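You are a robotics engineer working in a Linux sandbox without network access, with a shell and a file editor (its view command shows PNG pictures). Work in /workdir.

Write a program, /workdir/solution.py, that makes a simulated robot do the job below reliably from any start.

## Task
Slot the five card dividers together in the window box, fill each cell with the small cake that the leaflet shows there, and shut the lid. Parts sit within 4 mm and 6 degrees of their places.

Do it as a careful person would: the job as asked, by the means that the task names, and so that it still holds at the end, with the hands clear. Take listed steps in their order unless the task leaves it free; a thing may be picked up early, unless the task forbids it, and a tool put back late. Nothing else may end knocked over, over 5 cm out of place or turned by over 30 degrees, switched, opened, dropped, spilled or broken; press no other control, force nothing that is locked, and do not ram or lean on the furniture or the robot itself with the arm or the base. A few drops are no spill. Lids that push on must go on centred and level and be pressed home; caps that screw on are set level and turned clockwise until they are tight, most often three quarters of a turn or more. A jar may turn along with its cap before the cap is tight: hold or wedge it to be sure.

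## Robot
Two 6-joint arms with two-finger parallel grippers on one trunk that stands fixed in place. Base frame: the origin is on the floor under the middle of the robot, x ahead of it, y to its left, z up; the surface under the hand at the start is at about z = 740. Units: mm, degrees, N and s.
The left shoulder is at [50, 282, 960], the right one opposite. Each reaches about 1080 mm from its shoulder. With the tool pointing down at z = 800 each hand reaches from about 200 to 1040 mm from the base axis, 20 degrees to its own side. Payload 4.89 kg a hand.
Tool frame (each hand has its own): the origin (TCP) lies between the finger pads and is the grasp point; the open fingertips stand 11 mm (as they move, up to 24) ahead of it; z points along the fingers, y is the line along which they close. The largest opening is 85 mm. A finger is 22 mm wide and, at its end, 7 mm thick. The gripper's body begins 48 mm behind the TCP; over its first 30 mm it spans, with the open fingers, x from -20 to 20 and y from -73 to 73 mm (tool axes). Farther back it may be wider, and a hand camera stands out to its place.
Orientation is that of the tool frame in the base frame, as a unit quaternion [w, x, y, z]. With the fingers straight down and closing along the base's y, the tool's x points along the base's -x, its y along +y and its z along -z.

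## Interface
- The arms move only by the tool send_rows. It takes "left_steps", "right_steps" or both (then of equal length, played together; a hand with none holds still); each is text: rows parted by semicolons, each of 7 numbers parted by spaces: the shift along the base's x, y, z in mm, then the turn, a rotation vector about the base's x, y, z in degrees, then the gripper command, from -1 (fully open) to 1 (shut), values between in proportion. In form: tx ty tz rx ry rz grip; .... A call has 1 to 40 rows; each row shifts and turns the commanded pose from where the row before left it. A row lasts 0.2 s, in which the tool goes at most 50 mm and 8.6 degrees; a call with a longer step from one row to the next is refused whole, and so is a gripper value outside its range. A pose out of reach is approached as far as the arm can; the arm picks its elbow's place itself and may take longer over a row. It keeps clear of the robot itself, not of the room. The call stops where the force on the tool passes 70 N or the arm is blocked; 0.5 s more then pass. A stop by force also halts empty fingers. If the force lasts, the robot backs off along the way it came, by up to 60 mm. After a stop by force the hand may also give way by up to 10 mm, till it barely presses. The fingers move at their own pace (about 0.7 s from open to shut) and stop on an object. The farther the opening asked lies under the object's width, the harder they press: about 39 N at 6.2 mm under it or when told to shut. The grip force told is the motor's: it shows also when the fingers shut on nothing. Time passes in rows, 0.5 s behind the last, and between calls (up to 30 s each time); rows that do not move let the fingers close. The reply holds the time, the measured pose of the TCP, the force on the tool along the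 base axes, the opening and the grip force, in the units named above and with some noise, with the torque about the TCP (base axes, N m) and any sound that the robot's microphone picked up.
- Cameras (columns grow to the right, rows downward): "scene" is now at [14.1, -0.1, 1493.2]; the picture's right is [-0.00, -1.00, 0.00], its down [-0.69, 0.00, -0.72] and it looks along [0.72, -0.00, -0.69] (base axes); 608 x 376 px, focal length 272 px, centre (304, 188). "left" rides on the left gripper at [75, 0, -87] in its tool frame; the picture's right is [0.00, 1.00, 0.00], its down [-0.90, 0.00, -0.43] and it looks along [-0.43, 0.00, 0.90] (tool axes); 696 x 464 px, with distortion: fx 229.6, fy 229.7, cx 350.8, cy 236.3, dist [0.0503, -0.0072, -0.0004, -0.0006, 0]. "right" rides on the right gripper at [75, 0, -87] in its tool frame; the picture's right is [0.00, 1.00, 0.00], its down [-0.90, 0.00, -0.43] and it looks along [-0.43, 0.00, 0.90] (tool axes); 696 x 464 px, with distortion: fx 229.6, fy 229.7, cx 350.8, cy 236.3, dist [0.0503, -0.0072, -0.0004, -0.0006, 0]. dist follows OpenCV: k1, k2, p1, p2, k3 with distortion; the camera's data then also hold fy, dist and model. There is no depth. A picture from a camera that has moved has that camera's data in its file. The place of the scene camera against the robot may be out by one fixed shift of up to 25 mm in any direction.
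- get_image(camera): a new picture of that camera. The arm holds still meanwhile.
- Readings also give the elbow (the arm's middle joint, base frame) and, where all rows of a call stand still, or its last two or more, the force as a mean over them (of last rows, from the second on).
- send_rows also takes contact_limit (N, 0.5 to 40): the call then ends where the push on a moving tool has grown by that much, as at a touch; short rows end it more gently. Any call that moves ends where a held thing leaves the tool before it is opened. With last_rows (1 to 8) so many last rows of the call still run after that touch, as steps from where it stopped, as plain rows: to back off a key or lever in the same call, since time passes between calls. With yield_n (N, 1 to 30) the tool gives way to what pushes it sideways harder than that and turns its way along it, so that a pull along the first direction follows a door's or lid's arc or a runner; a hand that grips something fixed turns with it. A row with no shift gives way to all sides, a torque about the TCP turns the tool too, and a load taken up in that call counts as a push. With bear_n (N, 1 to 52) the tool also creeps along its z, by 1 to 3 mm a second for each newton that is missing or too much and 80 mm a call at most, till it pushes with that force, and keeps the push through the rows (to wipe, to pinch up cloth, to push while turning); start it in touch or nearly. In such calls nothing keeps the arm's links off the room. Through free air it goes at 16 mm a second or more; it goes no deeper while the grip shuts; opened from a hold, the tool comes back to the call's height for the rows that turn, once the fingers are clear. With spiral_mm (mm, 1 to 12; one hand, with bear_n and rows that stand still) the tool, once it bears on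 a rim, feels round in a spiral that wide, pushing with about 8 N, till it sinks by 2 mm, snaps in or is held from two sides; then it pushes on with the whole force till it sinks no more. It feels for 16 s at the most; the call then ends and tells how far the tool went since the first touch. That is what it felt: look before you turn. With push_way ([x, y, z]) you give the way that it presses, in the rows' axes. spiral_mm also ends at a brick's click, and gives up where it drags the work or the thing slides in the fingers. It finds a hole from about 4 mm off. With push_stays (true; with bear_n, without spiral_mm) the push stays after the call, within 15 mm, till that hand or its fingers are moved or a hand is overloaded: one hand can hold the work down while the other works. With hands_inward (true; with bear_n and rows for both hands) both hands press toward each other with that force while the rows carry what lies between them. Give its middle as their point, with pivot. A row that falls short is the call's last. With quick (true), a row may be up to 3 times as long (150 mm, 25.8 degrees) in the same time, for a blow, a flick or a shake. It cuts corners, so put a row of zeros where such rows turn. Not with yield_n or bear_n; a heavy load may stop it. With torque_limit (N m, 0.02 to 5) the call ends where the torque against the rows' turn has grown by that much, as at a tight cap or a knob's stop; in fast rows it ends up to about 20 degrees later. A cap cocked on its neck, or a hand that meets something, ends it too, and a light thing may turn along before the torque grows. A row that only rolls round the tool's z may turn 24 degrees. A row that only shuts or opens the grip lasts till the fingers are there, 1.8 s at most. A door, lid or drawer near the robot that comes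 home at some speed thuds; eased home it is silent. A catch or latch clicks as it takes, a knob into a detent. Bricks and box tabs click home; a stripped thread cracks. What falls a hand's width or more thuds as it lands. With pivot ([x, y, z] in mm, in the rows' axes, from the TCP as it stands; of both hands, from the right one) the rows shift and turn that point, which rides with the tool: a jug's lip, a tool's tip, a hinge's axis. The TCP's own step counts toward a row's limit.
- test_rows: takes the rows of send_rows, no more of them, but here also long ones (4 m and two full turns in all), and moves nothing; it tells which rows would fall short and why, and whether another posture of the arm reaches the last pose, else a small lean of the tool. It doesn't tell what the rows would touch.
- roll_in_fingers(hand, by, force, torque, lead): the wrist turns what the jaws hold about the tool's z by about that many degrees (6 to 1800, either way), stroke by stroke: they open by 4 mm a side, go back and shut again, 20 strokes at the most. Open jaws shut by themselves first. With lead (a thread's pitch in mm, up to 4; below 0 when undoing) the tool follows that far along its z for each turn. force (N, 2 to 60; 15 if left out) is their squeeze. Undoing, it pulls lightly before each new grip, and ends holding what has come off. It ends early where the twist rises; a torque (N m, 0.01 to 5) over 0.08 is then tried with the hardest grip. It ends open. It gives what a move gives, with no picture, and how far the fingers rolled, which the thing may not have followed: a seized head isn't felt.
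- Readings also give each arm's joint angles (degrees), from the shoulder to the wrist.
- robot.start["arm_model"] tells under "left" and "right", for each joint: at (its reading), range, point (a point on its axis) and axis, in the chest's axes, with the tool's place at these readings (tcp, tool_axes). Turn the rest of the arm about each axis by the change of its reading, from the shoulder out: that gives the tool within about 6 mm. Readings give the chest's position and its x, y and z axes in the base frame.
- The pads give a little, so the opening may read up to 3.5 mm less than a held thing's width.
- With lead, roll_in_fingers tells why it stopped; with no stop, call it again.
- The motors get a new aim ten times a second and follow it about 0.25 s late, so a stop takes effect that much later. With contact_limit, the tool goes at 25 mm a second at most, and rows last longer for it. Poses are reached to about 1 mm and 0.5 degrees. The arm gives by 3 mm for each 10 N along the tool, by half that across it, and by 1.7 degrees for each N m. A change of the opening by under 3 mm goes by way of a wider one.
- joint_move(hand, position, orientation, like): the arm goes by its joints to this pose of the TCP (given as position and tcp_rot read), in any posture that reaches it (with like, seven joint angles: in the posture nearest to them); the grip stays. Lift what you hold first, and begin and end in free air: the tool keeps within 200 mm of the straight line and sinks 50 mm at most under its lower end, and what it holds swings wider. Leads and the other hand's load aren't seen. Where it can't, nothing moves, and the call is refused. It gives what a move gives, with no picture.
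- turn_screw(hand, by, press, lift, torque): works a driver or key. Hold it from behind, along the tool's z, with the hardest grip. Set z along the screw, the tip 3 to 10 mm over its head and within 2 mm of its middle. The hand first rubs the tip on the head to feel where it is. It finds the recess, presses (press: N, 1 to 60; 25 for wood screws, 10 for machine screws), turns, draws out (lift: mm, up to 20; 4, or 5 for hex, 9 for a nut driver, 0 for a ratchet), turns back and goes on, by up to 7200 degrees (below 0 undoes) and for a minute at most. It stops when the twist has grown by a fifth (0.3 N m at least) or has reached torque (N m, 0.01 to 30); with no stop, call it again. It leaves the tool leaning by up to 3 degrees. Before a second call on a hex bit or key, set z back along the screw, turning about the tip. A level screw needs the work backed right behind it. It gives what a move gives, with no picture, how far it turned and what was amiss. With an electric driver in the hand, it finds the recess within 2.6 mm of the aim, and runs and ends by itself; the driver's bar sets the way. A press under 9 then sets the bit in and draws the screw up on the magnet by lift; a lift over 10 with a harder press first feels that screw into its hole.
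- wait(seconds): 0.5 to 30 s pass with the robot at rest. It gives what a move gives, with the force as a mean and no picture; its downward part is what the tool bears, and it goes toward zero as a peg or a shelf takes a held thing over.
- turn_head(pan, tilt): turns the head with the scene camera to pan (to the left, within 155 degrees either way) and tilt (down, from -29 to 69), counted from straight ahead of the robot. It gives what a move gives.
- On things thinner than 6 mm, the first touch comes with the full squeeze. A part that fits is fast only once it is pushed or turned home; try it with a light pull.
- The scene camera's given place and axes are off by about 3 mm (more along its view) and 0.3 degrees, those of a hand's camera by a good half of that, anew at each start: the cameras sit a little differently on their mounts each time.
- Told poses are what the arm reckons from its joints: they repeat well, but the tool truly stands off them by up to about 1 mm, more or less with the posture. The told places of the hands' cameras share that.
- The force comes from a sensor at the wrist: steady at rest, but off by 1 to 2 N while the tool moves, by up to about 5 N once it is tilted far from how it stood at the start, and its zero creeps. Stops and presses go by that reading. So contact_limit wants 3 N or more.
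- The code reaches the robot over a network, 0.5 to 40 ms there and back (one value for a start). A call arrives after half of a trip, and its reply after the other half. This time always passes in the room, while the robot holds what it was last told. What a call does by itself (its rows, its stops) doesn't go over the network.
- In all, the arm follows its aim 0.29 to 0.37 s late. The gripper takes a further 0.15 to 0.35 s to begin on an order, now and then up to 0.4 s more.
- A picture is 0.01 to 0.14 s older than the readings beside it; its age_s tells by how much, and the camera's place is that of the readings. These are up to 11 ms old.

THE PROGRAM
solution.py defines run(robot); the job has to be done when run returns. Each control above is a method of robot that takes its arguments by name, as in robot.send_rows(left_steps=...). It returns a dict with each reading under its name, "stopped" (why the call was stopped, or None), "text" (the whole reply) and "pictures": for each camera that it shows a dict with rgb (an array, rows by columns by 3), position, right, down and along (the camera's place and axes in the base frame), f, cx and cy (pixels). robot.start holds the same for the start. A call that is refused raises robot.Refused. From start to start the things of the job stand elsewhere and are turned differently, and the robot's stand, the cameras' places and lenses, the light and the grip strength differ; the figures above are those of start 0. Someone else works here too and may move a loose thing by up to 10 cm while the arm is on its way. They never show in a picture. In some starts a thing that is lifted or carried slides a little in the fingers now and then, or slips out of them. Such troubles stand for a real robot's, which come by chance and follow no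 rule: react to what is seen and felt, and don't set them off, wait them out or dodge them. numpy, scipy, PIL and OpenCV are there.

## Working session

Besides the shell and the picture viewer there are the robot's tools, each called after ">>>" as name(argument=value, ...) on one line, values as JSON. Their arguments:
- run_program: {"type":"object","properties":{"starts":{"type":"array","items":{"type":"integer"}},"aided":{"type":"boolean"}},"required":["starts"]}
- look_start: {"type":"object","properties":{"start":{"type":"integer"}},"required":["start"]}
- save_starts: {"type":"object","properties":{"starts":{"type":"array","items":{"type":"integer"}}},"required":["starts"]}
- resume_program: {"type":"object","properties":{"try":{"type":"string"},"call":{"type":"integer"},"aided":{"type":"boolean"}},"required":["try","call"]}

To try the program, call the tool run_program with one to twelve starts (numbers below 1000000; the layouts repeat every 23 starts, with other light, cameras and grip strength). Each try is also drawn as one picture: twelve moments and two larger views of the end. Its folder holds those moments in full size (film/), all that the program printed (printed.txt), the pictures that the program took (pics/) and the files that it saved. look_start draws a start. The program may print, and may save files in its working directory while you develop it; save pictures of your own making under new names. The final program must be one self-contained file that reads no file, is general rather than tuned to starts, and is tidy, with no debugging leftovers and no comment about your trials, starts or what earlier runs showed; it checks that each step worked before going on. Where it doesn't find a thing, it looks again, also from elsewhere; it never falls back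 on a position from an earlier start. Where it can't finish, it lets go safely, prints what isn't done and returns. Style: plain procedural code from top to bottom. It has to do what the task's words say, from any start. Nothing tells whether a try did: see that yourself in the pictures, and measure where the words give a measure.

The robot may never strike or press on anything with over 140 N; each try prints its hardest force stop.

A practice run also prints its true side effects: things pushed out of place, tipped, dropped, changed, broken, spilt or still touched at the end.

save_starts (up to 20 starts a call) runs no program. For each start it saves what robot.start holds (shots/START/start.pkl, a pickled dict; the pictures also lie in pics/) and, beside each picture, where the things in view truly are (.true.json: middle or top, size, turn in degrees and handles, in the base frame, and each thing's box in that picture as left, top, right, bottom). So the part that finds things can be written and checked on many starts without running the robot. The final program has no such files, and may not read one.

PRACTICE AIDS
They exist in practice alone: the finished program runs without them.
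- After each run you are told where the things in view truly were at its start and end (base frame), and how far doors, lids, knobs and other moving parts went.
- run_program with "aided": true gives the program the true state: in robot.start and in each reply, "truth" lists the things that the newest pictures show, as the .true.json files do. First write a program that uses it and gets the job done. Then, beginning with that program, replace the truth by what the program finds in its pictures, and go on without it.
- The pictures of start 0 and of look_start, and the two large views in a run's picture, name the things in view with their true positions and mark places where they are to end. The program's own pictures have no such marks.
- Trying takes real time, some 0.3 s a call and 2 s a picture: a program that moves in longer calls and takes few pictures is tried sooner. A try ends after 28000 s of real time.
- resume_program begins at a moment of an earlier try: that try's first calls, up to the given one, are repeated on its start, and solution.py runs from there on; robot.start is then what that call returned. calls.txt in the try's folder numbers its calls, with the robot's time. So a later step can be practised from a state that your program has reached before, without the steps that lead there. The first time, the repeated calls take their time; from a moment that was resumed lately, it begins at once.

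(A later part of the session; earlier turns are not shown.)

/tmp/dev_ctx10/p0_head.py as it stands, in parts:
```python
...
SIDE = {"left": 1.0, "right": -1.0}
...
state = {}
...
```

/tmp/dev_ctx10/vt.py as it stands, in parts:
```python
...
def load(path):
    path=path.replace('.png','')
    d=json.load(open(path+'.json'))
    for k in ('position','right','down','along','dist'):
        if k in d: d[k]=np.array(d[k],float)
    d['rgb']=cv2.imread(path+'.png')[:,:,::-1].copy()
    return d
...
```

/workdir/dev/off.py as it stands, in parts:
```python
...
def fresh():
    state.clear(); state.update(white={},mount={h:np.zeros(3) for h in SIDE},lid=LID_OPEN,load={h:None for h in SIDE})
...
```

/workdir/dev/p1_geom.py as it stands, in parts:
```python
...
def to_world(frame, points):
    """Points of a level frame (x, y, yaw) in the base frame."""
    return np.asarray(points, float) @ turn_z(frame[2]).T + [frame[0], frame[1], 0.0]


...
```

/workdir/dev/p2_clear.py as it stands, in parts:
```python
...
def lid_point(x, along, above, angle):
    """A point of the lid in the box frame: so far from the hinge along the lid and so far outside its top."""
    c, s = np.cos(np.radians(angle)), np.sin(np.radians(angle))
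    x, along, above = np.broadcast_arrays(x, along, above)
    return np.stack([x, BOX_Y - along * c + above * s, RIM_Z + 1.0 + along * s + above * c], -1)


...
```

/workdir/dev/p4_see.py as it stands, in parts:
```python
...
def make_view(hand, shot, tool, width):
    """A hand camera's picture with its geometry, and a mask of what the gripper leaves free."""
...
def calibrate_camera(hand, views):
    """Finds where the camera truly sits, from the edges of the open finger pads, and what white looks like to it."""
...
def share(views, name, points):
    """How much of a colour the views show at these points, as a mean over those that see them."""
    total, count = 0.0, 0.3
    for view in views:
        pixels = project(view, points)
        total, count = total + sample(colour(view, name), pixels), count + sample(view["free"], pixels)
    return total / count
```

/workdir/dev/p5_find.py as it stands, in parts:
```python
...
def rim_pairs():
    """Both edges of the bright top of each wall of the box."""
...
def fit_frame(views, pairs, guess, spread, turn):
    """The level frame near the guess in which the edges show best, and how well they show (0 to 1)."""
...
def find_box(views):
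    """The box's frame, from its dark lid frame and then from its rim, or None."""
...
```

View /workdir/pics/a.png

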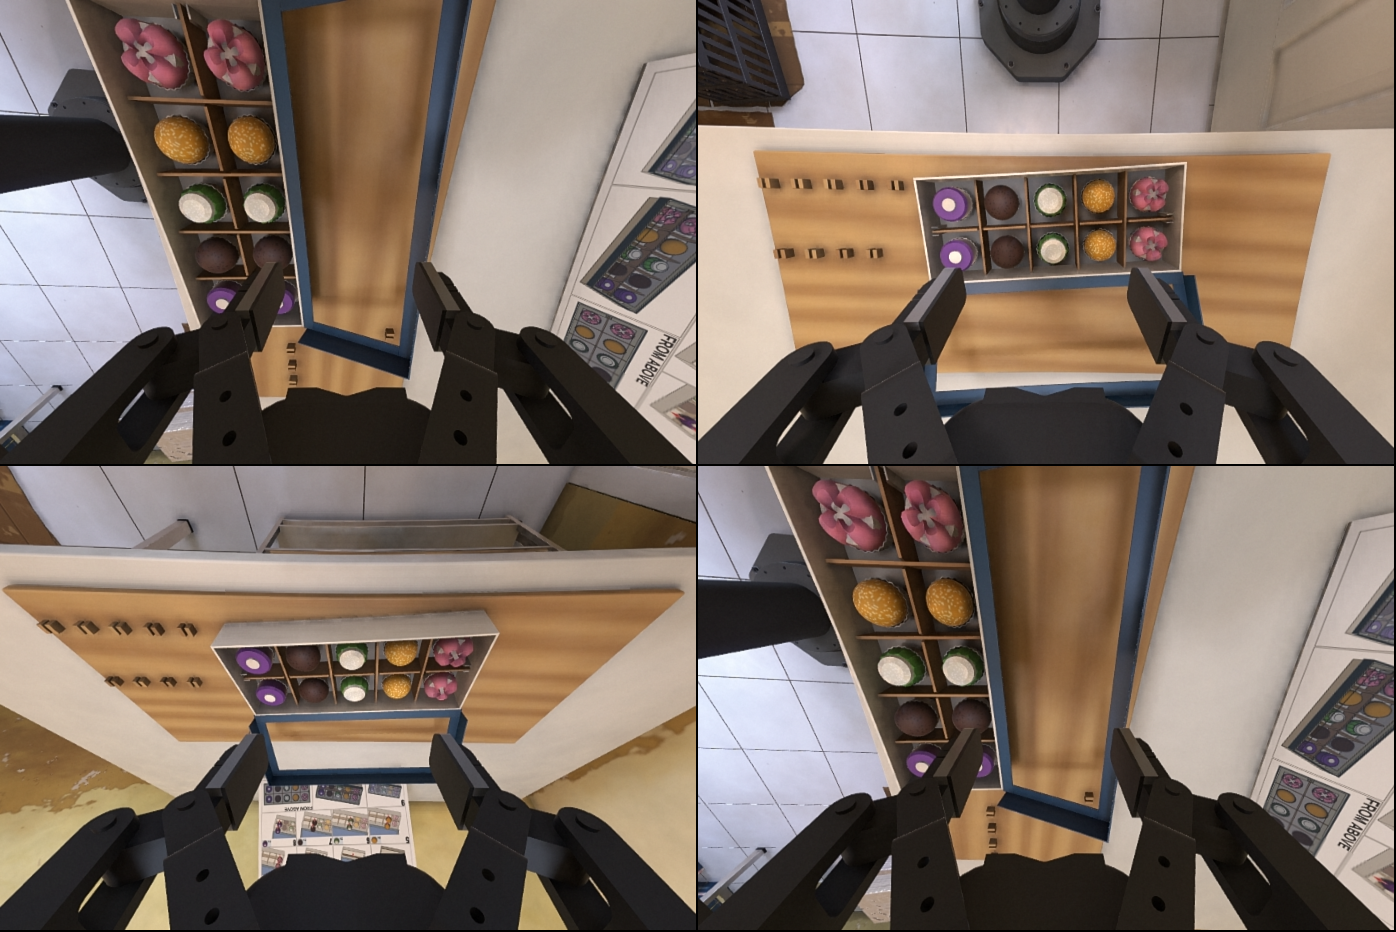

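```bash
cd /workdir; cat dev/p1_geom.py dev/p2_clear.py dev/p4_see.py
```

```text
# ---------------------------------------------------------------- geometry

def turn_z(angle):
    c, s = np.cos(np.radians(angle)), np.sin(np.radians(angle))
    return np.array([[c, -s, 0.0], [s, c, 0.0], [0.0, 0.0, 1.0]])


def heading(angle):
    return turn_z(angle)[:, 0]


def wrap(angle):
    return (angle + 180.0) % 360.0 - 180.0


def to_world(frame, points):
    """Points of a level frame (x, y, yaw) in the base frame."""
    return np.asarray(points, float) @ turn_z(frame[2]).T + [frame[0], frame[1], 0.0]


def to_frame(frame, points):
    return (np.asarray(points, float) - [frame[0], frame[1], 0.0]) @ turn_z(frame[2])


def into_frames(frames, points):
    """The x and y of points (columns) in each of many level frames (rows)."""
    offset = np.asarray(points, float)[None, :, :2] - frames[:, None, :2]
    c, s = np.cos(np.radians(frames[:, 2:])), np.sin(np.radians(frames[:, 2:]))
    return np.stack([c * offset[..., 0] + s * offset[..., 1], c * offset[..., 1] - s * offset[..., 0]], -1)


def out_of_frames(frames, points):
    """The base frame's x and y of points (columns) that are given in each of many level frames (rows)."""
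    x, y = np.asarray(points, float).T[:2]
    c, s = np.cos(np.radians(frames[:, 2:])), np.sin(np.radians(frames[:, 2:]))
    return np.stack([frames[:, :1] + c * x - s * y, frames[:, 1:2] + s * x + c * y], -1)


def outside(points, low, high):
    """How far level points lie outside a rectangle; negative inside it."""
    beyond = np.maximum(np.subtract(low, points), np.subtract(points, high))
    return np.linalg.norm(np.maximum(beyond, 0.0), axis=-1) + np.minimum(beyond.max(-1), 0.0)


def combinations(*choices):
    """Every way to take one of each, as rows."""
    return np.stack(np.meshgrid(*choices, indexing="ij"), -1).reshape(-1, len(choices)).astype(float)


def tool_axes(poses):
    """Rotation matrices, whose columns are the tool's axes, of one tool pose or of many."""
    yaw, pitch = np.radians(np.asarray(poses)[..., 3]), np.radians(np.asarray(poses)[..., 4])
    cy, sy, cp, sp = np.cos(yaw), np.sin(yaw), np.cos(pitch), np.sin(pitch)
    x = np.stack([-cy * cp, -sy * cp, -sp], -1)
    y = np.stack([-sy, cy, 0.0 * cy], -1)
    z = np.stack([cy * sp, sy * sp, -cp], -1)
    return np.stack([x, y, z], -1)


def raised(pose, height):
    return np.asarray(pose, float) + [0.0, 0.0, height, 0.0, 0.0]


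def backed(pose, distance):
    """The pose drawn back along the fingers."""
    pose = np.array(pose, float)
    pose[..., :3] -= tool_axes(pose)[..., 2] * distance
    return pose


def between(waypoints, step=12.0, turn=5.0):
    """Poses along straight lines through the waypoints, the first one included."""
    poses = [np.array(waypoints[:1], float)]
    for a, b in zip(waypoints[:-1], waypoints[1:]):
        change = np.asarray(b, float) - a
        count = int(max(1, np.ceil(np.linalg.norm(change[:3]) / step), np.ceil(np.linalg.norm(change[3:]) / turn)))
        poses.append(a + change * np.linspace(0, 1, count + 1)[1:, None])
    return np.vstack(poses)


# ---------------------------------------------------------------- the arms' reach

SHOULDER_X, SHOULDER_Y, SHOULDER_Z = 60.0, 420.0, 960.0
UPPER_ARM, FOREARM, WRIST_ASIDE, WRIST_LINK, WRIST_TO_TCP = 425.0, 392.0, 134.0, 100.0, 242.0


def arm_shape(hand, poses):
    """How the arm stands at tool poses: spare reach, wrist roll, nearness to a straight wrist, joint places."""
    poses = np.atleast_2d(poses)
    axes = tool_axes(poses)
    shoulder = np.array([SHOULDER_X, SIDE[hand] * SHOULDER_Y, SHOULDER_Z])
    wrist = poses[:, :3] - WRIST_TO_TCP * axes[:, :, 2]
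    away = wrist - shoulder
    radius = np.maximum(np.hypot(away[:, 0], away[:, 1]), WRIST_ASIDE + 1.0)
    swing = np.arctan2(away[:, 1], away[:, 0]) + SIDE[hand] * np.arcsin(WRIST_ASIDE / radius)
    outward = np.stack([np.cos(swing), np.sin(swing), 0.0 * swing], -1)
    across = np.stack([-np.sin(swing), np.cos(swing), 0.0 * swing], -1)
    link = np.cross(axes[:, :, 2], across)
    bend = np.linalg.norm(link, axis=1)
    link /= np.maximum(bend, 1e-6)[:, None]
    inner = wrist - WRIST_LINK * link
    forearm_end = inner + SIDE[hand] * (WRIST_ASIDE - 7.0) * across
    out, up = ((inner - shoulder) * outward).sum(1), inner[:, 2] - SHOULDER_Z
    span = np.hypot(out, up)
    cosine = np.clip((UPPER_ARM ** 2 + span ** 2 - FOREARM ** 2) / (2 * UPPER_ARM * span), -1, 1)
    rise = np.arctan2(up, out) + np.arccos(cosine)
    elbow = shoulder + UPPER_ARM * (np.cos(rise)[:, None] * outward + np.sin(rise)[:, None] * [0, 0, 1.0])
    roll = np.degrees(np.arctan2((axes[:, :, 1] * -link).sum(1), -(axes[:, :, 0] * link).sum(1)))
    roll += 360.0 * np.round((poses[:, 3] - np.degrees(swing) - roll) / 360.0)
    return {"spare": UPPER_ARM + FOREARM - span, "span": span, "roll": roll, "bend": bend, "elbow": elbow,
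            "link_out": (link * outward).sum(1), "wrist": wrist, "inner": inner, "forearm_end": forearm_end}


def reachable(hand, poses, spare=6.0):
    shape = arm_shape(hand, poses)
    return ((shape["spare"] > spare) & (shape["span"] > 260.0) & (abs(shape["roll"]) < 166.0)
            & (shape["bend"] > 0.45) & (shape["link_out"] > -0.2))


# ---------------------------------------------------------------- clearance

def tip_lead(width):
    """How far the fingertips stand ahead of the TCP at this opening."""
    return np.sqrt(57.0 ** 2 - (width / 2 - 6.0) ** 2) - 33.0


def hand_balls(width):
    """The hand as balls (x, y, z, radius) in the tool frame."""
    tip, half, balls = tip_lead(width), width / 2, []
    for side in (-1, 1):
        for x in (-7.7, 0.0, 7.7):
            balls += [(x, side * (half + 3.2), tip - back, 3.5) for back in (3.2, 10, 18, 26, 34)]
        for x in (-2.5, 2.5):
            balls += [(x, side * (half + 6), tip - back, 6) for back in (11, 20, 29, 37)]
        for x in (-6.0, 6.0):
            balls += [(x, side * (half + 18), tip - 54, 14), (x, side * (0.5 * half + 36), tip / 2 - 64, 15)]
        balls += [(0, side * 52, -80, 21), (0, side * 22, -69, 21)]
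    balls += [(0, 0, z, 42) for z in (-110, -145, -180)] + [(-42, 0, -105, 24), (48, 0, -115, 22)]
    balls += [(88, y, z, 24) for y in (-10, 10) for z in (-82, -116)]
    return np.array(balls, float)


def block(frame, middle, half, lean=0.0):
    """An obstacle: a cuboid given in a level frame and leaned about that frame's x."""
    axes = turn_z(frame[2]) @ Rotation.from_euler("x", -lean, degrees=True).as_matrix()
    return to_world(frame, middle), axes, np.array(half, float)


def lid_point(x, along, above, angle):
    """A point of the lid in the box frame: so far from the hinge along the lid and so far outside its top."""
    c, s = np.cos(np.radians(angle)), np.sin(np.radians(angle))
    x, along, above = np.broadcast_arrays(x, along, above)
    return np.stack([x, BOX_Y - along * c + above * s, RIM_Z + 1.0 + along * s + above * c], -1)


def lid_blocks(box, angle):
    middle, side = LID_LENGTH / 2, LID_SKIRT / 2
    return [block(box, lid_point(0, middle, 0, angle), (BOX_X + 4, middle, 2), angle),
            block(box, lid_point(0, LID_LENGTH - 1, 1 - side, angle), (BOX_X + 4, 2, side + 1), angle),
            block(box, lid_point(BOX_X + 2, middle, 1 - side, angle), (2, middle, side + 1), angle),
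            block(box, lid_point(-BOX_X - 2, middle, 1 - side, angle), (2, middle, side + 1), angle)]


def wall_blocks(box):
    return [block(box, middle, half) for side in (-1, 1) for middle, half in (
        ((0, side * (BOX_Y - WALL / 2), RIM_Z - 23), (BOX_X, WALL / 2, 23)),
        ((side * (BOX_X - WALL / 2), 0, RIM_Z - 23), (WALL / 2, BOX_Y, 23)))]


def seat(card, box):
    """The frame of a card that sits in the box."""
    return np.array([*to_world(box, (card["slot"], 0, 0))[:2], box[2] + (90.0 if card["length"] == SHORT_CARD else 0)])


def cakes_at(*places):
    return [cake for cake in state["cakes"] if cake["where"] in places]


def cards_at(*places):
    return [card for card in state["cards"] if card["where"] in places]


def cake_blocks(cake, half):
    return [block((*cake["middle"][:2], yaw), (0, 0, cake["middle"][2]), (half, half, half + 2)) for yaw in (0.0, 45.0)]


def box_blocks():
    """The walls of the box and the cards in it."""
    return wall_blocks(state["box"]) + [block(seat(card, state["box"]) + card["off"], (0, 0, FLOOR_Z + 14),
                                              (card["length"] / 2, 1.5, 14)) for card in cards_at("box")]


def room_blocks():
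    """The robot's own base, the leaflet and the wall behind the table, and the wall on its left with the door's lever.

    The table stands in that corner, so the walls are reckoned from the board, and kept wide of until it is found.
    """
    corner = (*state["board"][:2], 0.0) if "board" in state else (780.0, -80.0, 0.0)
    return [block(np.zeros(3), (0, 0, 480), (320, 600, 480)), block(corner, (665, 0, 900), (300, 900, 400)),
            block(corner, (-200, 875, 1000), (900, 200, 700)), block(corner, (-300, 660, 1045), (85, 58, 30))]


def obstacles(skip=(), box=None):
    """All that is known to stand on the table, but for the things in skip ("box", "lid", "table" or records)."""
    def kept(thing):
        return not any(thing is other or (isinstance(thing, str) and thing == other) for other in skip)

    blocks = []
    box = state.get("box") if box is None else box
    if kept("table"):
        blocks += room_blocks() + [block(np.zeros(3), (1100, 0, TABLE_Z - 50), (560, 900, 50))]
        if "board" in state:
            blocks.append(block(state["board"], (0, 0, TABLE_Z), (*BOARD_HALF, BOARD_Z - TABLE_Z)))
    if box is not None and kept("box"):
        blocks.append(block(box, (0, 0, RIM_Z - 23), (BOX_X, BOX_Y, 23)))
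    if box is not None and kept("lid"):
        blocks += lid_blocks(box, state["lid"])
    for card in state["cards"]:
        if kept(card) and card["where"] in ("rack", "lost"):
            blocks.append(block(card["frame"], (0, 0, BOARD_Z + 14), (card["length"] / 2, 3, 14)))
        if kept("table"):
            blocks.append(block(card["rack"], (0, 0, BOARD_Z + 5), (card["length"] / 2, 8, 5)))
    for cake in filter(kept, cakes_at("table", "astray")):
        blocks += cake_blocks(cake, 19.0)
    return blocks


def gaps(points, radii, blocks):
    """Least distance from balls (rows: poses, columns: balls) to the obstacles, for each row."""
    least = np.full(points.shape[0], 1e3)
    low, high = points.min((0, 1)) - 110.0, points.max((0, 1)) + 110.0
    for middle, axes, half in blocks:
        extent = abs(axes) @ half
        if np.any(middle + extent < low) or np.any(middle - extent > high):
            continue
        beyond = abs((points - middle) @ axes) - half
        distance = np.linalg.norm(np.maximum(beyond, 0), axis=-1) + np.minimum(beyond.max(-1), 0)
        least = np.minimum(least, (distance - radii).min(1))
    return least


def clearance(hand, poses, width, blocks, load=None):
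    """Room between the obstacles and the hand, its load (balls in the tool frame) and the wrist, at each pose."""
    poses = np.atleast_2d(poses)
    balls = hand_balls(width) if load is None else np.vstack([hand_balls(width), load])
    points = poses[:, None, :3] + balls[:, :3] @ tool_axes(poses).transpose(0, 2, 1)
    shape = arm_shape(hand, poses)
    wrist, inner, end, elbow = (shape[name] for name in ("wrist", "inner", "forearm_end", "elbow"))
    arm = np.stack([wrist, 1.25 * wrist - 0.25 * inner, inner, (inner + end) / 2, end,
                    *(end + part * (elbow - end) for part in (0.15, 0.3, 0.5, 1.0))], 1)
    radii = np.append(balls[:, 3], [62, 50, 66, 50, 66, 54, 50, 50, 70])
    return gaps(np.concatenate([points, arm], 1), radii, blocks)


def room_along(hand, paths, widths, blocks):
    """The least clearance along each path (rows: paths, columns: poses); -1000 where the arm does not reach."""
    paths = np.asarray(paths, float)
    room = np.full(len(paths), -1e3)
    rows = np.flatnonzero(reachable(hand, paths.reshape(-1, 5), 8.0).reshape(paths.shape[:2]).all(1))
    room[rows] = 1e3
    for column, width in enumerate(np.broadcast_to(widths, paths.shape[1])):
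        rows = rows[room[rows] > 0.0]
        if len(rows):
            room[rows] = np.minimum(room[rows], clearance(hand, paths[rows, column], width, blocks))
    return room


# ---------------------------------------------------------------- pictures

def project(view, points):
    """Pixels (column, row) of points; what lies behind the camera or far outside its view goes to (-99, -99)."""
    local = (np.asarray(points, float) - view["place"]) @ view["axes"]
    depth = np.maximum(local[..., 2], 1e-3)
    x, y = local[..., 0] / depth, local[..., 1] / depth
    square = np.minimum(x * x + y * y, 4.0)
    k1, k2, p1, p2, k3 = view["dist"]
    gain = 1.0 + square * (k1 + square * (k2 + square * k3))
    bent = np.stack([x * gain + 2 * p1 * x * y + p2 * (square + 2 * x * x),
                     y * gain + 2 * p2 * x * y + p1 * (square + 2 * y * y)], -1)
    return np.where(square[..., None] < 4.0, bent * view["focal"] + view["centre"], -99.0)


def sample(image, pixels):
    """The image's values between its pixels; zero outside it."""
    flat = np.asarray(pixels, np.float32).reshape(-1, 2)
    grid = np.resize(flat, (len(flat) // 1000 + 1, min(len(flat), 1000), 2))
    values = cv2.remap(image, grid, None, cv2.INTER_LINEAR)
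    return values.reshape(-1, *image.shape[2:])[:len(flat)].reshape(*np.shape(pixels)[:-1], *image.shape[2:])


def outline(view, points):
    """A mask of the convex body with these corners."""
    mask = np.zeros(view["rgb"].shape[:2], np.uint8)
    pixels = project(view, points).reshape(-1, 2)
    pixels = pixels[pixels[:, 0] != -99.0]
    if len(pixels) > 2:
        cv2.fillConvexPoly(mask, cv2.convexHull(np.round(pixels).astype(np.int32)), 1)
    return mask > 0


def make_view(hand, shot, tool, width):
    """A hand camera's picture with its geometry, and a mask of what the gripper leaves free."""
    place, axes = tool
    view = {"hand": hand, "rgb": np.asarray(shot["rgb"], np.float32), "tool": tool, "told": np.array(shot["position"]),
            "place": np.array(shot["position"]) + axes @ state["mount"][hand], "dist": np.array(shot["dist"], float),
            "axes": np.array([shot["right"], shot["down"], shot["along"]]).T,
            "focal": np.array([shot["f"], shot["fy"]]), "centre": np.array([shot["cx"], shot["cy"]]) - 0.5}
    tip, hidden = tip_lead(width), np.zeros(view["rgb"].shape[:2], bool)
    for side in (-1, 1):
        pad = combinations((-13, 13), side * np.array([width / 2 - 1, width / 2 + 10]), (tip + 1, tip - 40))
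        link = combinations((-16, 16), side * np.array([width / 2, width / 2 + 20]), (tip - 30, tip - 45))
        root = combinations((-20, 20), side * np.array([10.0, 76.0]), (-58, -66))
        hidden |= outline(view, place + pad @ axes.T) | outline(view, place + np.vstack([link, root]) @ axes.T)
    hidden[378:] = True
    view["free"] = (~hidden).astype(np.float32)
    view["grey"] = cv2.GaussianBlur(view["rgb"].mean(2) / 170.0, (0, 0), 0.6)
    return view


def edge(start, end, bright, spacing=2.0):
    """Pairs of points along a straight edge: on its bright side and on its dark side."""
    start, end = np.asarray(start, float), np.asarray(end, float)
    points = np.linspace(start, end, max(2, int(np.linalg.norm(end - start) / spacing)))
    return np.stack([points + bright, points - bright], 1)


def contrast(view, pairs, level=0.2):
    """For each pair of points, how much brighter the first is, levelling off toward 1; 0 where they are hidden."""
    pixels = project(view, pairs)
    grey = sample(view["grey"], pixels)
    step = grey[..., 0] - grey[..., 1]
    return step / (abs(step) + level) * (sample(view["free"], pixels).min(-1) > 0.99)


def climb(score, start, steps, rounds=2, precision=0.02):
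    """The nearest peak of a function, found with a simplex whose first steps are given."""
    start, steps = np.asarray(start, float), np.asarray(steps, float)
    best = np.zeros(len(start))
    for size in 0.4 ** np.arange(rounds):
        simplex = best + size * np.vstack([np.zeros(len(start)), np.eye(len(start))])
        best = optimize.minimize(lambda x: -score(start + x * steps), best, method="Nelder-Mead",
                                 options={"initial_simplex": simplex, "xatol": precision, "fatol": 1.0}).x
    return start + best * steps


def calibrate_camera(hand, views):
    """Finds where the camera truly sits, from the edges of the open finger pads, and what white looks like to it."""
    near, far, tip, root, pairs = 9.5, -10.5, 10.3, -24.9, []
    for side in (-1, 1):
        face, rubber, back = side * 42.5, side * 45.3, side * 50.5
        pairs += [edge((near, rubber, tip - 2), (near, rubber, root + 2), (0, side * 0.45, 0), 1.5),
                  edge((near, rubber + side, root), (near, back - side, root), (0, 0, 0.6), 0.4),
                  edge((near, back, tip - 22), (near, back, root + 2), (0, -side * 0.45, 0), 1.5),
                  edge((near, face + side, tip), (near, back - side, tip), (0, 0, 0.8), 0.4),
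                  edge((near - 2, face, tip), (far + 3, face, tip), (0, -side * 0.5, 0), 1.5),
                  edge((far, face, tip - 4), (far, face, root + 4), (0, -side * 0.6, 0), 1.5)]
    view = dict(views[0], grey=np.max([view["grey"] for view in views], 0), free=np.ones_like(views[0]["free"]))
    place, axes = view["tool"]
    pads = place + np.vstack(pairs) @ axes.T

    def score(shift):
        return contrast(dict(view, place=view["told"] + axes @ shift), pads).mean()

    shifts = combinations(np.arange(-5, 6), np.arange(-5, 6), np.arange(-6, 7, 2))
    state["mount"][hand] = climb(score, max(shifts, key=score), [0.7] * 3, 3)
    table, seen = combinations(np.arange(640, 1100, 10), np.arange(-500, 500, 10), [TABLE_Z]), []
    for view in views:
        view["place"] = view["told"] + view["tool"][1] @ state["mount"][hand]
        pixels = project(view, table)
        seen.append(sample(view["rgb"], pixels)[sample(view["free"], pixels) > 0.99])
    seen = np.vstack(seen)
    seen = seen[seen.sum(1) > np.percentile(seen.sum(1), 30)]
    blueness = seen[:, 2] / (seen[:, 0] + 1.0)
    state["white"][hand] = np.median(seen[abs(blueness / np.percentile(blueness, 75) - 1.0) < 0.2], 0)


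def ramp(values, zero, one):
    return np.clip((values - zero) / (one - zero), 0.0, 1.0)


def tones(view):
    """Red and blue against green, and light, for each pixel: as logarithms that are zero on the white table."""
    if "tones" not in view:
        logs = np.log((cv2.GaussianBlur(view["rgb"], (0, 0), 0.6) + 6.0) / (state["white"][view["hand"]] + 6.0))
        view["tones"] = np.float32([logs[..., 0] - logs[..., 1], logs[..., 2] - logs[..., 1], logs.mean(2)])
    return view["tones"]


def colour(view, name):
    """For each pixel, how well it has the colour of a kind of cake, of the lid, the board, the cards or white."""
    if name not in view:
        red, blue, light = tones(view)
        rules = {
            "steamed": ((red, 0.15, 0.3), (red - blue, 0.06, 0.16), (blue - 0.4 * light, 0.02, 0.14),
                        (blue, -0.08, 0.02), (light + 2.2 * red, -0.25, 0.0)),
            "sesame": ((-blue - 1.6 * red, 0.06, 0.15), (blue, -0.24, -0.38), (red, 0.07, 0.14)),
            "coconut": ((red, -0.04, -0.18), (blue, -0.12, -0.3)),
            "chocolate": ((light, -0.6, -0.85), (red, 0.1, 0.17), (blue + 0.9 * red, 0.03, 0.12),
                          (blue, 0.16, 0.08), (light + 2.2 * red, 0.0, -0.2)),
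            "yam": ((blue, 0.12, 0.3), (blue - red, -0.08, 0.04), (red, 0.04, 0.12)),
            "yam in glare": ((blue, 0.03, 0.11), (red, 0.13, 0.19), (red, 0.36, 0.3), (light, -0.8, -0.65),
                             (light, -0.12, -0.25)),
            "lid": ((red, -0.02, -0.1), (blue, 0.03, 0.12), (light, -0.25, -0.45)),
            "board": ((blue, -0.15, -0.23), (red, 0.08, 0.15), (-blue - 1.6 * red, 0.15, 0.06)),
            "card": ((blue + 0.9 * red, 0.1, 0.03), (red, 0.1, 0.17), (light, -0.7, -0.95)),
            "white": ((abs(red), 0.14, 0.08), (abs(blue + 0.04), 0.18, 0.1), (light, -0.95, -0.7))}
        fits = [np.min([ramp(*rule) for rule in rules[key]], 0) for key in rules if key.startswith(name)]
        view[name] = np.max(fits, 0) * view["free"]
    return view[name]


def share(views, name, points):
    """How much of a colour the views show at these points, as a mean over those that see them."""
    total, count = 0.0, 0.3
    for view in views:
        pixels = project(view, points)
        total, count = total + sample(colour(view, name), pixels), count + sample(view["free"], pixels)
    return total / count
```

```bash
cd /workdir; cat dev/p3_move.py dev/p5_find.py
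```

```text
# ---------------------------------------------------------------- moving

CARRY_GRID, CARRY_MARGIN, CARRY_LEVELS = 20.0, 14.0, np.arange(860.0, 1001.0, 20.0)


def measured(hand):
    """The TCP's place and axes as last read."""
    reading = state["reading"]
    w, x, y, z = reading[hand + "_tcp_rot"]
    return np.array(reading[hand + "_position"], float), Rotation.from_quat([x, y, z, w]).as_matrix()


def take_measured_pose(hand):
    """Notes where the tool stands as the pose from which it goes on, with the yaw that the wrist is wound to."""
    place, axes = measured(hand)
    yaw = np.degrees(np.arctan2(-axes[0, 1], axes[1, 1]))
    pose = np.array([*place, yaw, np.degrees(np.arctan2(axes[:, 2] @ heading(yaw), -axes[2, 2]))])
    pose[3] -= 360.0 * round(arm_shape(hand, pose)["roll"][0] / 360.0)
    state["pose"][hand] = pose


def begin(robot):
    state.clear()
    state.update(robot=robot, reading=robot.start, pose={}, width={}, load={}, held={}, mount={}, white={},
                 lid=LID_OPEN, cards=[], cakes=[], kinds=[])
    for hand in SIDE:
        state["width"][hand] = 85.0
        state["load"][hand] = state["held"][hand] = None
        state["mount"][hand] = np.zeros(3)
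        take_measured_pose(hand)


def send(hand, steps, **options):
    """Plays rows of shifts and turns with the hand's opening. Returns why the robot stopped short, or None."""
    command = float(np.clip(1.0 - state["width"][hand] / 42.5, -1.0, 1.0))
    rows = "; ".join(" ".join("%.4f" % value for value in (*step, command)) for step in steps)
    state["reading"] = state["robot"].send_rows(**{hand + "_steps": rows}, **options)
    return state["reading"]["stopped"]


def rest(hand):
    """Lets a moment pass and reads the hand anew. Returns why the robot stopped short, or None."""
    return send(hand, np.zeros((1, 6)))


def grip_force(hand):
    return state["reading"][hand + "_grip_force"]


def opening(hand):
    return state["reading"][hand + "_gripper_width"]


def squeeze(hand):
    """The grip force as a mean over several readings, since a cake is held more gently than one reading tells."""
    forces = [grip_force(hand)]
    while len(forces) < 4 and sum(forces) < 2.6:
        rest(hand)
        forces.append(grip_force(hand))
    return np.mean(forces)


def holds(hand):
    return squeeze(hand) > 0.3 and opening(hand) > 1.2


def play_rows(hand, poses, **options):
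    """One row for each of up to 40 poses. Returns why the robot stopped short, or None."""
    (place, axes), steps = measured(hand), []
    for pose in poses:
        steps.append([*(pose[:3] - place), *Rotation.from_matrix(tool_axes(pose) @ axes.T).as_rotvec(degrees=True)])
        place, axes = pose[:3], tool_axes(pose)
    stop = send(hand, steps, **options)
    state["pose"][hand] = np.array(poses[-1], float)
    if np.linalg.norm(measured(hand)[0] - place) > 7.0 or np.linalg.norm(measured(hand)[1] - axes) > 0.04:
        stop = stop or "it fell short"
    if stop:
        take_measured_pose(hand)
    return stop


def play(hand, poses, **options):
    """Goes through the poses, and on after an alarm of a lost load that is still felt. Returns why it did not."""
    poses, alarms = np.asarray(poses, float), 0
    while len(poses):
        stop = play_rows(hand, poses[:40], **options)
        if not stop:
            poses = poses[40:]
        elif "left the tool" in stop and alarms < 4 and holds(hand):
            away = np.linalg.norm((poses[:40] - state["pose"][hand]) * (1, 1, 1, 6, 6), axis=1)
            poses, alarms = poses[away.argmin():], alarms + 1
        else:
            return stop
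    return None


def glide(hand, waypoints, step=40.0, turn=6.5):
    """Goes through the waypoints on straight lines; a stop on the way is trouble."""
    poses = between([state["pose"][hand], *waypoints], step, turn)[1:]
    stop = play(hand, poses)
    if stop:
        raise Trouble("the %s hand was stopped: %s" % (hand, stop))


def feel(hand, goal, limit, step=2.0):
    """Creeps to the goal or to a touch. Tells whether it touched."""
    return play(hand, between([state["pose"][hand], goal], step, 1.0)[1:], contact_limit=limit) is not None


def set_opening(hand, width):
    """Moves the fingers and waits till they rest."""
    calm, needed = 0, 2 if width < state["width"][hand] else 1
    state["width"][hand] = width
    for _ in range(8):
        stop = rest(hand)
        calm = calm + 1 if not stop and (abs(opening(hand) - width) < 1.6 or grip_force(hand) > 0.6) else 0
        if calm == needed:
            break


def within_reach(hand, pose, spare=15.0):
    """The pose, drawn toward the shoulder as far as the arm needs."""
    pose = np.array(pose, float)
    inward = np.array([SHOULDER_X, SIDE[hand] * SHOULDER_Y]) - pose[:2]
    for _ in range(4):
        pose[:2] += inward / np.linalg.norm(inward) * max(0.0, spare - arm_shape(hand, pose)["spare"][0]) * 1.15
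    return pose


def near_edge(places):
    """How far places lie within the strip from which a dropped cake could roll over the table's front edge."""
    return np.maximum(state["board"][0] - 70.0 - places[..., 0], 0.0)


def carrying_cost(places):
    """Things are best carried low, and as little as can be over the box, its lid or the table's front edge."""
    over_box = outside(to_frame(state["box"], places)[:, :2], (-BOX_X, -BOX_Y), (BOX_X, 130.0)) < 22.0
    return (1.0 + 8.0 * over_box + 0.075 * near_edge(places)) * (1.0 + (places[:, 2] - CARRY_LEVELS[0]) / 40.0)


def cheapest_chain(places, costs, first, last):
    """The places in a grid, each a neighbour of the one before, that lead from first to last at the least cost."""
    pairs = spatial.KDTree(places).query_pairs(1.8 * CARRY_GRID, output_type="ndarray")
    lengths = np.linalg.norm(places[pairs[:, 0]] - places[pairs[:, 1]], axis=1)
    graph = sparse.csr_matrix((lengths * costs[pairs].mean(1), pairs.T), shape=(len(places),) * 2)
    before, chain = sparse.csgraph.dijkstra(graph, False, last, return_predecessors=True)[1], [first]
    while chain[-1] != last:
        chain.append(before[chain[-1]])
    return chain


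def carrying_route(hand, start, goal, width, blocks, load, ends):
    """Waypoints for a loaded hand, which turns in the first part of its way; ends is the room at start and goal."""
    axes = np.arange(600.0, 1021.0, CARRY_GRID), np.arange(-560.0, 561.0, CARRY_GRID), CARRY_LEVELS
    places = combinations(*axes)
    gone, left = (np.linalg.norm(places[:, :2] - end[:2], axis=1) for end in (start, goal))
    part = np.clip(1.4 * gone / (gone + left + 1.0), 0.0, 1.0)[:, None]
    poses = np.column_stack([places, start[3:] + part * (goal[3:] - start[3:])])
    room, near = np.full(len(poses), -1e3), gone + left < gone[left.argmin()] + 500.0
    for level in CARRY_LEVELS:
        rows = np.flatnonzero(near & (places[:, 2] == level) & reachable(hand, poses, 8.0))
        room[rows] = clearance(hand, poses[rows], width, blocks, load) if len(rows) else 0.0
    lack = np.minimum(CARRY_MARGIN, np.minimum(ends[0] + 0.2 * gone, ends[1] + 0.2 * left)) - room
    costs = carrying_cost(places) + 20.0 * np.clip(lack, 0.0, 50.0)
    first, last = (np.argmin(np.linalg.norm((places - end[:3]) * (1.0, 1.0, 0.2), axis=1) + np.clip(lack, 0.0, 50.0))
                   for end in (start, goal))
    way, field = poses[cheapest_chain(places, costs, first, last)], costs.reshape([len(axis) for axis in axes])

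    def cost_along(waypoints):
        line = between(waypoints * (1, 1, 1, 0, 0), 5.0)[:, :3]
        values = ndimage.map_coordinates(field, (line - places[0]).T / CARRY_GRID, order=1, mode="nearest")
        return np.linalg.norm(np.diff(line, axis=0), axis=1) @ (values[1:] + values[:-1])

    kept = [0]
    while kept[-1] < len(way) - 1:
        kept.append(next(later for later in range(len(way) - 1, kept[-1], -1)
                         if cost_along(way[[kept[-1], later]]) <= 1.03 * cost_along(way[kept[-1]:later + 1])))
    return [*way[kept], goal]


def plan_route(hand, start, goal, width, blocks, load=None):
    """Waypoints from start to goal through free air, as low as is safe; None if there are none."""
    ends, wanted = clearance(hand, [start, goal], width, blocks, load), 24.0 if load is None else CARRY_MARGIN - 4.0

    def spare(waypoints, first, last):
        """The room to spare over a margin that grows from what the two ends have."""
        poses = between(waypoints, 15.0, 6.0)
        if not reachable(hand, poses[1:], 3.0).all():
            return -1e3
        way = np.append(0.0, np.cumsum(np.linalg.norm(np.diff(poses * [1, 1, 1, 2, 2], axis=0), axis=1)))
        room = clearance(hand, poses, width, blocks, load)
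        margin = np.minimum(wanted, np.minimum(first + 0.2 * way, last + 0.2 * (way[-1] - way)))
        return np.min(room - margin) if room.min() > min(5.0, ends.min() - 1.0) else -1e3

    def way_up(pose, room, height):
        rise = max(0.0, height - pose[2])
        tops = [raised(pose, rise), backed(pose, rise / max(0.5, np.cos(np.radians(pose[4]))))]
        tops += [tops[0] + [*(20.0 + 0.4 * rise) * heading(yaw), 0, 0] for yaw in range(0, 360, 45)]
        return best_of([within_reach(hand, top) for top in tops], lambda top: spare([pose, top], room, 24.0))[0]

    def routes():
        if load is not None and np.linalg.norm(goal[:2] - start[:2]) > 50.0 and max(start[2], goal[2]) < 1000.0:
            yield carrying_route(hand, start, goal, width, blocks, load, ends)
        yield [goal]
        for height in (830, 860, 890, 930, 970, 1010, 1060, 1120):
            up, down = way_up(start, ends[0], height), way_up(goal, ends[1], height)
            yield [up, down, goal]
            yield [up, *(within_reach(hand, [*via[:4], 0.0], 40.0) for via in (up, down)), down, goal]

    route, left = best_of(routes(), lambda route: spare([start, *route], *ends))
    return route if left > -1e3 else None


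def best_of(choices, spare):
    """The first choice with next to no lack of room, else the one that lacks least; and its room to spare."""
    best = (None, -1e9)
    for choice in choices:
        best = max(best, (choice, spare(choice)), key=lambda pair: pair[1])
        if best[1] > -2.5:
            break
    return best


def rest_pose(hand):
    return np.array([330.0, SIDE[hand] * 400.0, 1140.0, 0.0, 0.0])


def travel(hand, goal, width=None, skip=(), alone=True):
    """Goes to the goal round all known things, with the other hand out of the way."""
    other = OTHER[hand]
    if alone and np.linalg.norm(state["pose"][other] - rest_pose(other)) > 20.0:
        travel(other, rest_pose(other), alone=False)
    start, goal = state["pose"][hand], np.asarray(goal, float)
    widest = state["width"][hand] if width is None else max(width, state["width"][hand])
    route = plan_route(hand, start, goal, widest, obstacles(skip), state["load"][hand])
    if route is None:
        raise Trouble("the %s hand finds no way to %s" % (hand, np.round(goal)))
    if width is not None:
        state["width"][hand] = width
    poses, corner = [], start
    for via in route:
        if np.linalg.norm(via - corner) > 0.01:
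            poses += [*between([corner, via], 40.0, 6.8)[1:], via]
        corner = via
    stop = play(hand, poses or [goal])
    if stop:
        raise Trouble("the %s hand was stopped: %s" % (hand, stop))
    if np.linalg.norm(measured(hand)[0] - goal[:3]) > 1.5:
        glide(hand, [goal, goal])


# ---------------------------------------------------------------- finding the board, the box and the cards

def raster(height, pitch):
    """Points of a level grid over the table."""
    x, y = np.meshgrid(np.arange(560.0, 1150.0, pitch), np.arange(-640.0, 640.0, pitch), indexing="ij")
    return np.stack([x, y, np.full_like(x, height)], -1)


def mean_grey(views, points):
    """The brightness at these points as a mean over the views that see them, the nearer ones counting more."""
    total, count = 0.0, 1e-6
    for view in views:
        pixels = project(view, points)
        weight = sample(view["free"], pixels) * (300.0 / np.linalg.norm(points - view["place"], axis=-1)) ** 3
        total, count = total + weight * sample(view["grey"], pixels), count + weight
    return np.float32(total / count)


def best_place(probes, yaws, pitch):
    """The level frame in which the probes (a map over the raster, points of the frame) add up to the most."""
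    margin, best = int(440 / pitch), (-1e9, None)
    padded = [np.pad(np.float32(values), margin) for values, _ in probes]
    rows, columns = probes[0][0].shape
    for yaw in yaws:
        total = np.zeros((rows, columns), np.float32)
        for values, (_, points) in zip(padded, probes):
            for row, column, _ in np.round(to_world((0, 0, yaw), points) / pitch).astype(int) + margin:
                total += values[row:row + rows, column:column + columns] / len(points)
        if total.max() > best[0]:
            best = (total.max(), np.array([*raster(0, pitch).reshape(-1, 3)[total.argmax(), :2], yaw]))
    return best[1]


def find_board(views):
    """The wooden board's frame, or None."""
    points = raster(BOARD_Z, 3.0)
    wood, square = share(views, "board", points), RING[:, :2] / abs(RING[:, :2]).max(1, keepdims=True)
    inner, outer = (np.pad(square * (BOARD_HALF + margin), ((0, 0), (0, 1))) for margin in (-12.0, 12.0))
    guess = best_place([(wood, inner), (-wood, outer)], np.arange(-10.0, 11.0, 2.0), 3.0)
    near = outside(to_frame(guess, points)[..., :2], -BOARD_HALF, BOARD_HALF) < 25.0
    points = points[ndimage.binary_opening(wood > 0.55, iterations=2) & near]
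    if len(points) < 5000:
        return None
    middle, size, yaw = cv2.minAreaRect(np.float32(points[:, :2]))
    if not np.allclose(sorted(size), 2 * BOARD_HALF, 0.0, 25.0):
        return None
    return np.array([*middle, yaw - 90.0 * round(yaw / 90.0)])


def rim_pairs():
    """Both edges of the bright top of each wall of the box."""
    pairs = []
    for side in (-1, 1):
        for depth, inward in ((0.0, -1.2), (WALL, 1.2)):
            x, y = side * (BOX_X - depth), side * (BOX_Y - depth)
            pairs += [edge((8 - BOX_X, y, RIM_Z), (BOX_X - 8, y, RIM_Z), (0, side * inward, 0), 6.0),
                      edge((x, 8 - BOX_Y, RIM_Z), (x, BOX_Y - 8, RIM_Z), (side * inward, 0, 0), 3.0)]
    return np.vstack(pairs)


def fit_frame(views, pairs, guess, spread, turn):
    """The level frame near the guess in which the edges show best, and how well they show (0 to 1)."""
    def scores(frames):
        points = np.array([to_world(frame, pairs) for frame in frames])
        far = np.linalg.norm(np.subtract(frames, guess)[:, :2], axis=1) / spread
        return np.mean([contrast(view, points).mean(1) for view in views], 0) - 0.015 * far ** 2

    frame = np.array(guess, float)
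    steps = np.arange(-spread, spread + 0.1, 1.0)
    turns = np.arange(-turn, turn + 0.01, 0.5)
    for _ in range(2):
        across = [frame + [*(step * heading(frame[2] + 90)[:2]), change] for step in steps for change in turns]
        frame = across[np.argmax(scores(across))]
        along = [frame + step * heading(frame[2]) for step in steps]
        frame = along[np.argmax(scores(along))]
        steps, turns = np.arange(-2.0, 2.1, 1.0), np.array([-0.4, 0.0, 0.4])
    frame = climb(lambda frame: scores([frame])[0], frame, (0.7, 0.7, 0.25), 2, 0.05)
    seen = np.mean([sample(view["free"], project(view, to_world(frame, pairs[:, 0]))).mean() for view in views])
    return frame, scores([frame])[0] / max(seen, 0.3)


def facing(views, point, distance):
    """The views that show this point from no farther than that over the table."""
    return [view for view in views if np.hypot(*(view["place"][:2] - point[:2])) < distance
            and sample(view["free"], project(view, [point]))[0] > 0.5]


def find_box(views):
    """The box's frame, from its dark lid frame and then from its rim, or None."""
    lengthwise, probes = np.linspace(-145, 145, 15), []
    for bar in (lid_point(lengthwise, 6.0, 0.0, state["lid"]), lid_point(lengthwise, 126.0, -5.0, state["lid"])):
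        probes.append((share(views, "lid", raster(bar[0, 2], 3.0)), bar))
    for along in (40.0, 70.0, 100.0):
        ends = lid_point([-BOX_X, BOX_X], along, -4.0, state["lid"])
        probes.append((0.3 * share(views, "lid", raster(ends[0, 2], 3.0)), ends))
    inside = combinations(np.linspace(-140, 140, 5), (-50, 0, 50), [0])
    probes.append((share(views, "white", raster(RIM_Z, 3.0)), inside))
    guess = best_place(probes, np.arange(-180.0, 180.0, 2.5), 3.0)
    near = facing(views, np.array([*guess[:2], RIM_Z]), 330.0)
    box, quality = fit_frame(near, rim_pairs(), guess, 12.0, 4.0) if near else (None, 0.0)
    return box if quality > 0.1 else None


def card_pairs(length, top, ends=True):
    """Both edges of an upright card's bright top, and the ends of its dark face."""
    pairs = []
    for side in (-1, 1):
        y = side * CARD_THICK / 2
        pairs.append(edge((3 - length / 2, y, top), (length / 2 - 3, y, top), (0, -side * 1.2, 0), length / 30))
        if ends:
            x = side * length / 2
            pairs.append(edge((x, 0, top - 2), (x, 0, top - 20), (side * 1.3, 0, 0), 1.0))
    return np.vstack(pairs)


def find_cards(views):
    """The five dividers in their rack, the long one first, or none."""
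    top = BOARD_Z + CARD_HEIGHT
    places = [(0.0, 0.0, LONG_CARD)] + [(-75.0, -38.0 * count, SHORT_CARD) for count in range(1, 5)]
    grey = mean_grey(views, raster(top, 1.5))
    ridges = np.clip((grey - cv2.GaussianBlur(grey, (0, 0), 2.0)) * 15.0, -0.6, 0.6)
    lines = np.vstack([combinations(np.arange(5 - length / 2, length / 2, 10) + x, [y], [0])
                       for x, y, length in places])
    faces = share(views, "card", raster(top - 8, 1.5))
    yaws = [state["board"][2] + quarter + change for quarter in (0, 90, 180, -90) for change in (-0.7, 0.0, 0.7)]
    rack, cards = best_place([(ridges + 0.5 * faces, lines)], yaws, 1.5), []
    near = facing(views, to_world(rack, (-75.0, -76.0, top)), 400.0)
    if not near:
        return []
    rack, quality = fit_frame(near, np.vstack([card_pairs(length, top) + [x, y, 0] for x, y, length in places]),
                              rack, 14.0, 1.0)
    for (x, y, length), slot in zip(places, (0.0, *SLOTS)):
        frame = np.array([*to_world(rack, (x, y, 0))[:2], rack[2]])
        cards.append({"rack": frame, "frame": frame.copy(), "length": length, "slot": slot, "off": np.zeros(3),
                      "proud": 0.0, "where": "rack"})
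    return cards if quality > 0.05 else []


# ---------------------------------------------------------------- reading the leaflet

PRINTED = {"steamed": (0.16, 0.12, -0.06), "sesame": (0.17, -0.37, -0.09), "coconut": (-0.06, 0.0, 0.1),
           "chocolate": (0.04, 0.05, -0.56), "yam": (0.06, 0.26, -0.16)}  # red and blue against green, and light


def leaflet_panels(view):
    """The dark four-cornered pictures that the view shows at the back of the table, upright and squared up."""
    y, z = np.meshgrid(np.arange(560.0, -560.0, -1.5), np.arange(960.0, 640.0, -1.5))
    x = state["board"][0] + 387.0 + 0.35 * (z - TABLE_Z)
    picture = sample(view["rgb"], project(view, np.stack([x, y, z], -1)))
    grey, panels = cv2.GaussianBlur(picture.mean(2), (0, 0), 1.0), []
    dark = ndimage.binary_fill_holes(grey < 0.66 * ndimage.grey_closing(grey, 71))
    dark = ndimage.binary_opening(dark, np.ones((13, 13)))
    for contour in cv2.findContours(np.uint8(dark), cv2.RETR_EXTERNAL, cv2.CHAIN_APPROX_NONE)[0]:
        contour = np.float32(contour[:, 0])
        corners = contour[np.argmax(contour @ np.array([(-1, -1), (1, -1), (1, 1), (-1, 1)]).T, 0)]
        if max(1500.0, 0.85 * cv2.contourArea(contour)) < cv2.contourArea(corners) < 9000.0:
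            warp = cv2.getPerspectiveTransform(corners, np.float32([(0, 0), (155, 0), (155, 68), (0, 68)]))
            panels.append(cv2.warpPerspective(picture, warp, (155, 68)))
    return panels


def read_panel(panel):
    """How badly a picture matches a packed box (hinge at the top), and the kind of cake in each of its cells."""
    logs = np.log(panel + 6.0) - np.log(np.median(panel, (0, 1)) + 6.0)
    tones = np.stack([logs[..., 0] - logs[..., 1], logs[..., 2] - logs[..., 1], logs.mean(2)], -1)
    cells = np.array([tones[row - 7:row + 8, column - 7:column + 8].mean((0, 1))
                      for column in range(17, 155, 31) for row in (17, 51)])
    misses = np.linalg.norm((cells[:, None] - np.array([PRINTED[kind] for kind in KINDS])) * (1.5, 1, 0.7), axis=-1)
    kinds = [KINDS[index] for index in misses.argmin(1)]
    return misses.min(1).mean() if all(kinds.count(kind) == 2 for kind in KINDS) else 1e3, kinds
```

```bash
cd /workdir; cat > /tmp/lidfit.py <<'E'
import sys; sys.path.insert(0,'/workdir/dev')
from off import *
import os,json
def pic_view(path):
    d=vt.load(path); hand='left' if 'left' in path else 'right'
    # tool from camera
    Rc=np.array([d['right'],d['down'],d['along']]).T
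    Ct=np.array([[0,1,0],[-0.903,0,-0.43],[-0.43,0,0.903]]).T
    axes=Rc@np.linalg.inv(Ct); place=d['position']-axes@np.array([75,0,-87.])
    return make_view(hand,d,(place,axes),85.0)
def files(run): return sorted([f for f in glob.glob(f'/workdir/runs/{run}/pics/*.png') if 'scene' not in f and not os.path.basename(f).startswith('000')],key=lambda x:int(os.path.basename(x).split('_')[0]))
def prep(run):
    fresh(); state.update(cards=[],cakes=[]); F=files(run); S=[pic_view(f) for f in F[:8]]
    for h in SIDE: calibrate_camera(h,[v for v in S if v['hand']==h])
    return F,S
def lid_scores(views,box,angles):
    out=[]
    for a in angles:
        x=np.linspace(-130,130,14)[:,None]
        bar=lid_point(x,np.array([120.0,124.0,128.0,111.0]),0.0,a)
        out.append(share(views,'lid',to_world(box,bar)).mean(0)@(1,1,1,-3)/3.0)
    return np.array(out)
E
python3 - <<'E'
exec(open('/tmp/lidfit.py').read())
F,S=prep('047_start199')
box=find_box(S); print(box)
A=np.arange(100,181,2.)
s=lid_scores(S,box,A); print(A[s.argmax()],s.max())
b=np.array([715,41,-87.])
for f in F:
    n=int(os.path.basename(f).split('_')[0])
    if 690<n<760:
        v=pic_view(f); fr,q=fit_frame([v],rim_pairs(),b,8,3); s=lid_scores([v],fr,A); print(n,fr,'%.2f'%q,A[s.argmax()],'%.2f'%s.max())
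E
```

```text
[821.34  26.5  156.79]
126.0 0.2247691551844279
691 [713.16  39.97 -86.63] 0.59 100.0 0.00
695 [714.26  40.25 -86.67] 0.69 100.0 0.00
698 [714.41  40.51 -86.67] 0.70 100.0 0.00
702 [713.1   40.98 -86.74] 0.57 100.0 0.00
708 [714.5   40.24 -86.65] 0.69 100.0 0.00
711 [714.12  40.18 -86.63] 0.64 160.0 0.66
714 [715.09  40.92 -86.7 ] 0.58 162.0 0.60
717 [715.11  40.58 -86.81] 0.65 162.0 0.64
727 [714.78  40.26 -86.65] 0.69 100.0 0.00
730 [714.25  40.15 -86.59] 0.58 160.0 0.71
734 [714.99  40.36 -86.69] 0.60 160.0 0.66
737 [715.13  40.37 -86.82] 0.65 162.0 0.63
747 [714.78  40.19 -86.64] 0.68 100.0 0.00
750 [714.01  40.18 -86.63] 0.57 160.0 0.71
753 [714.95  40.39 -86.69] 0.58 160.0 0.66
756 [714.96  40.58 -86.8 ] 0.67 160.0 0.64
```

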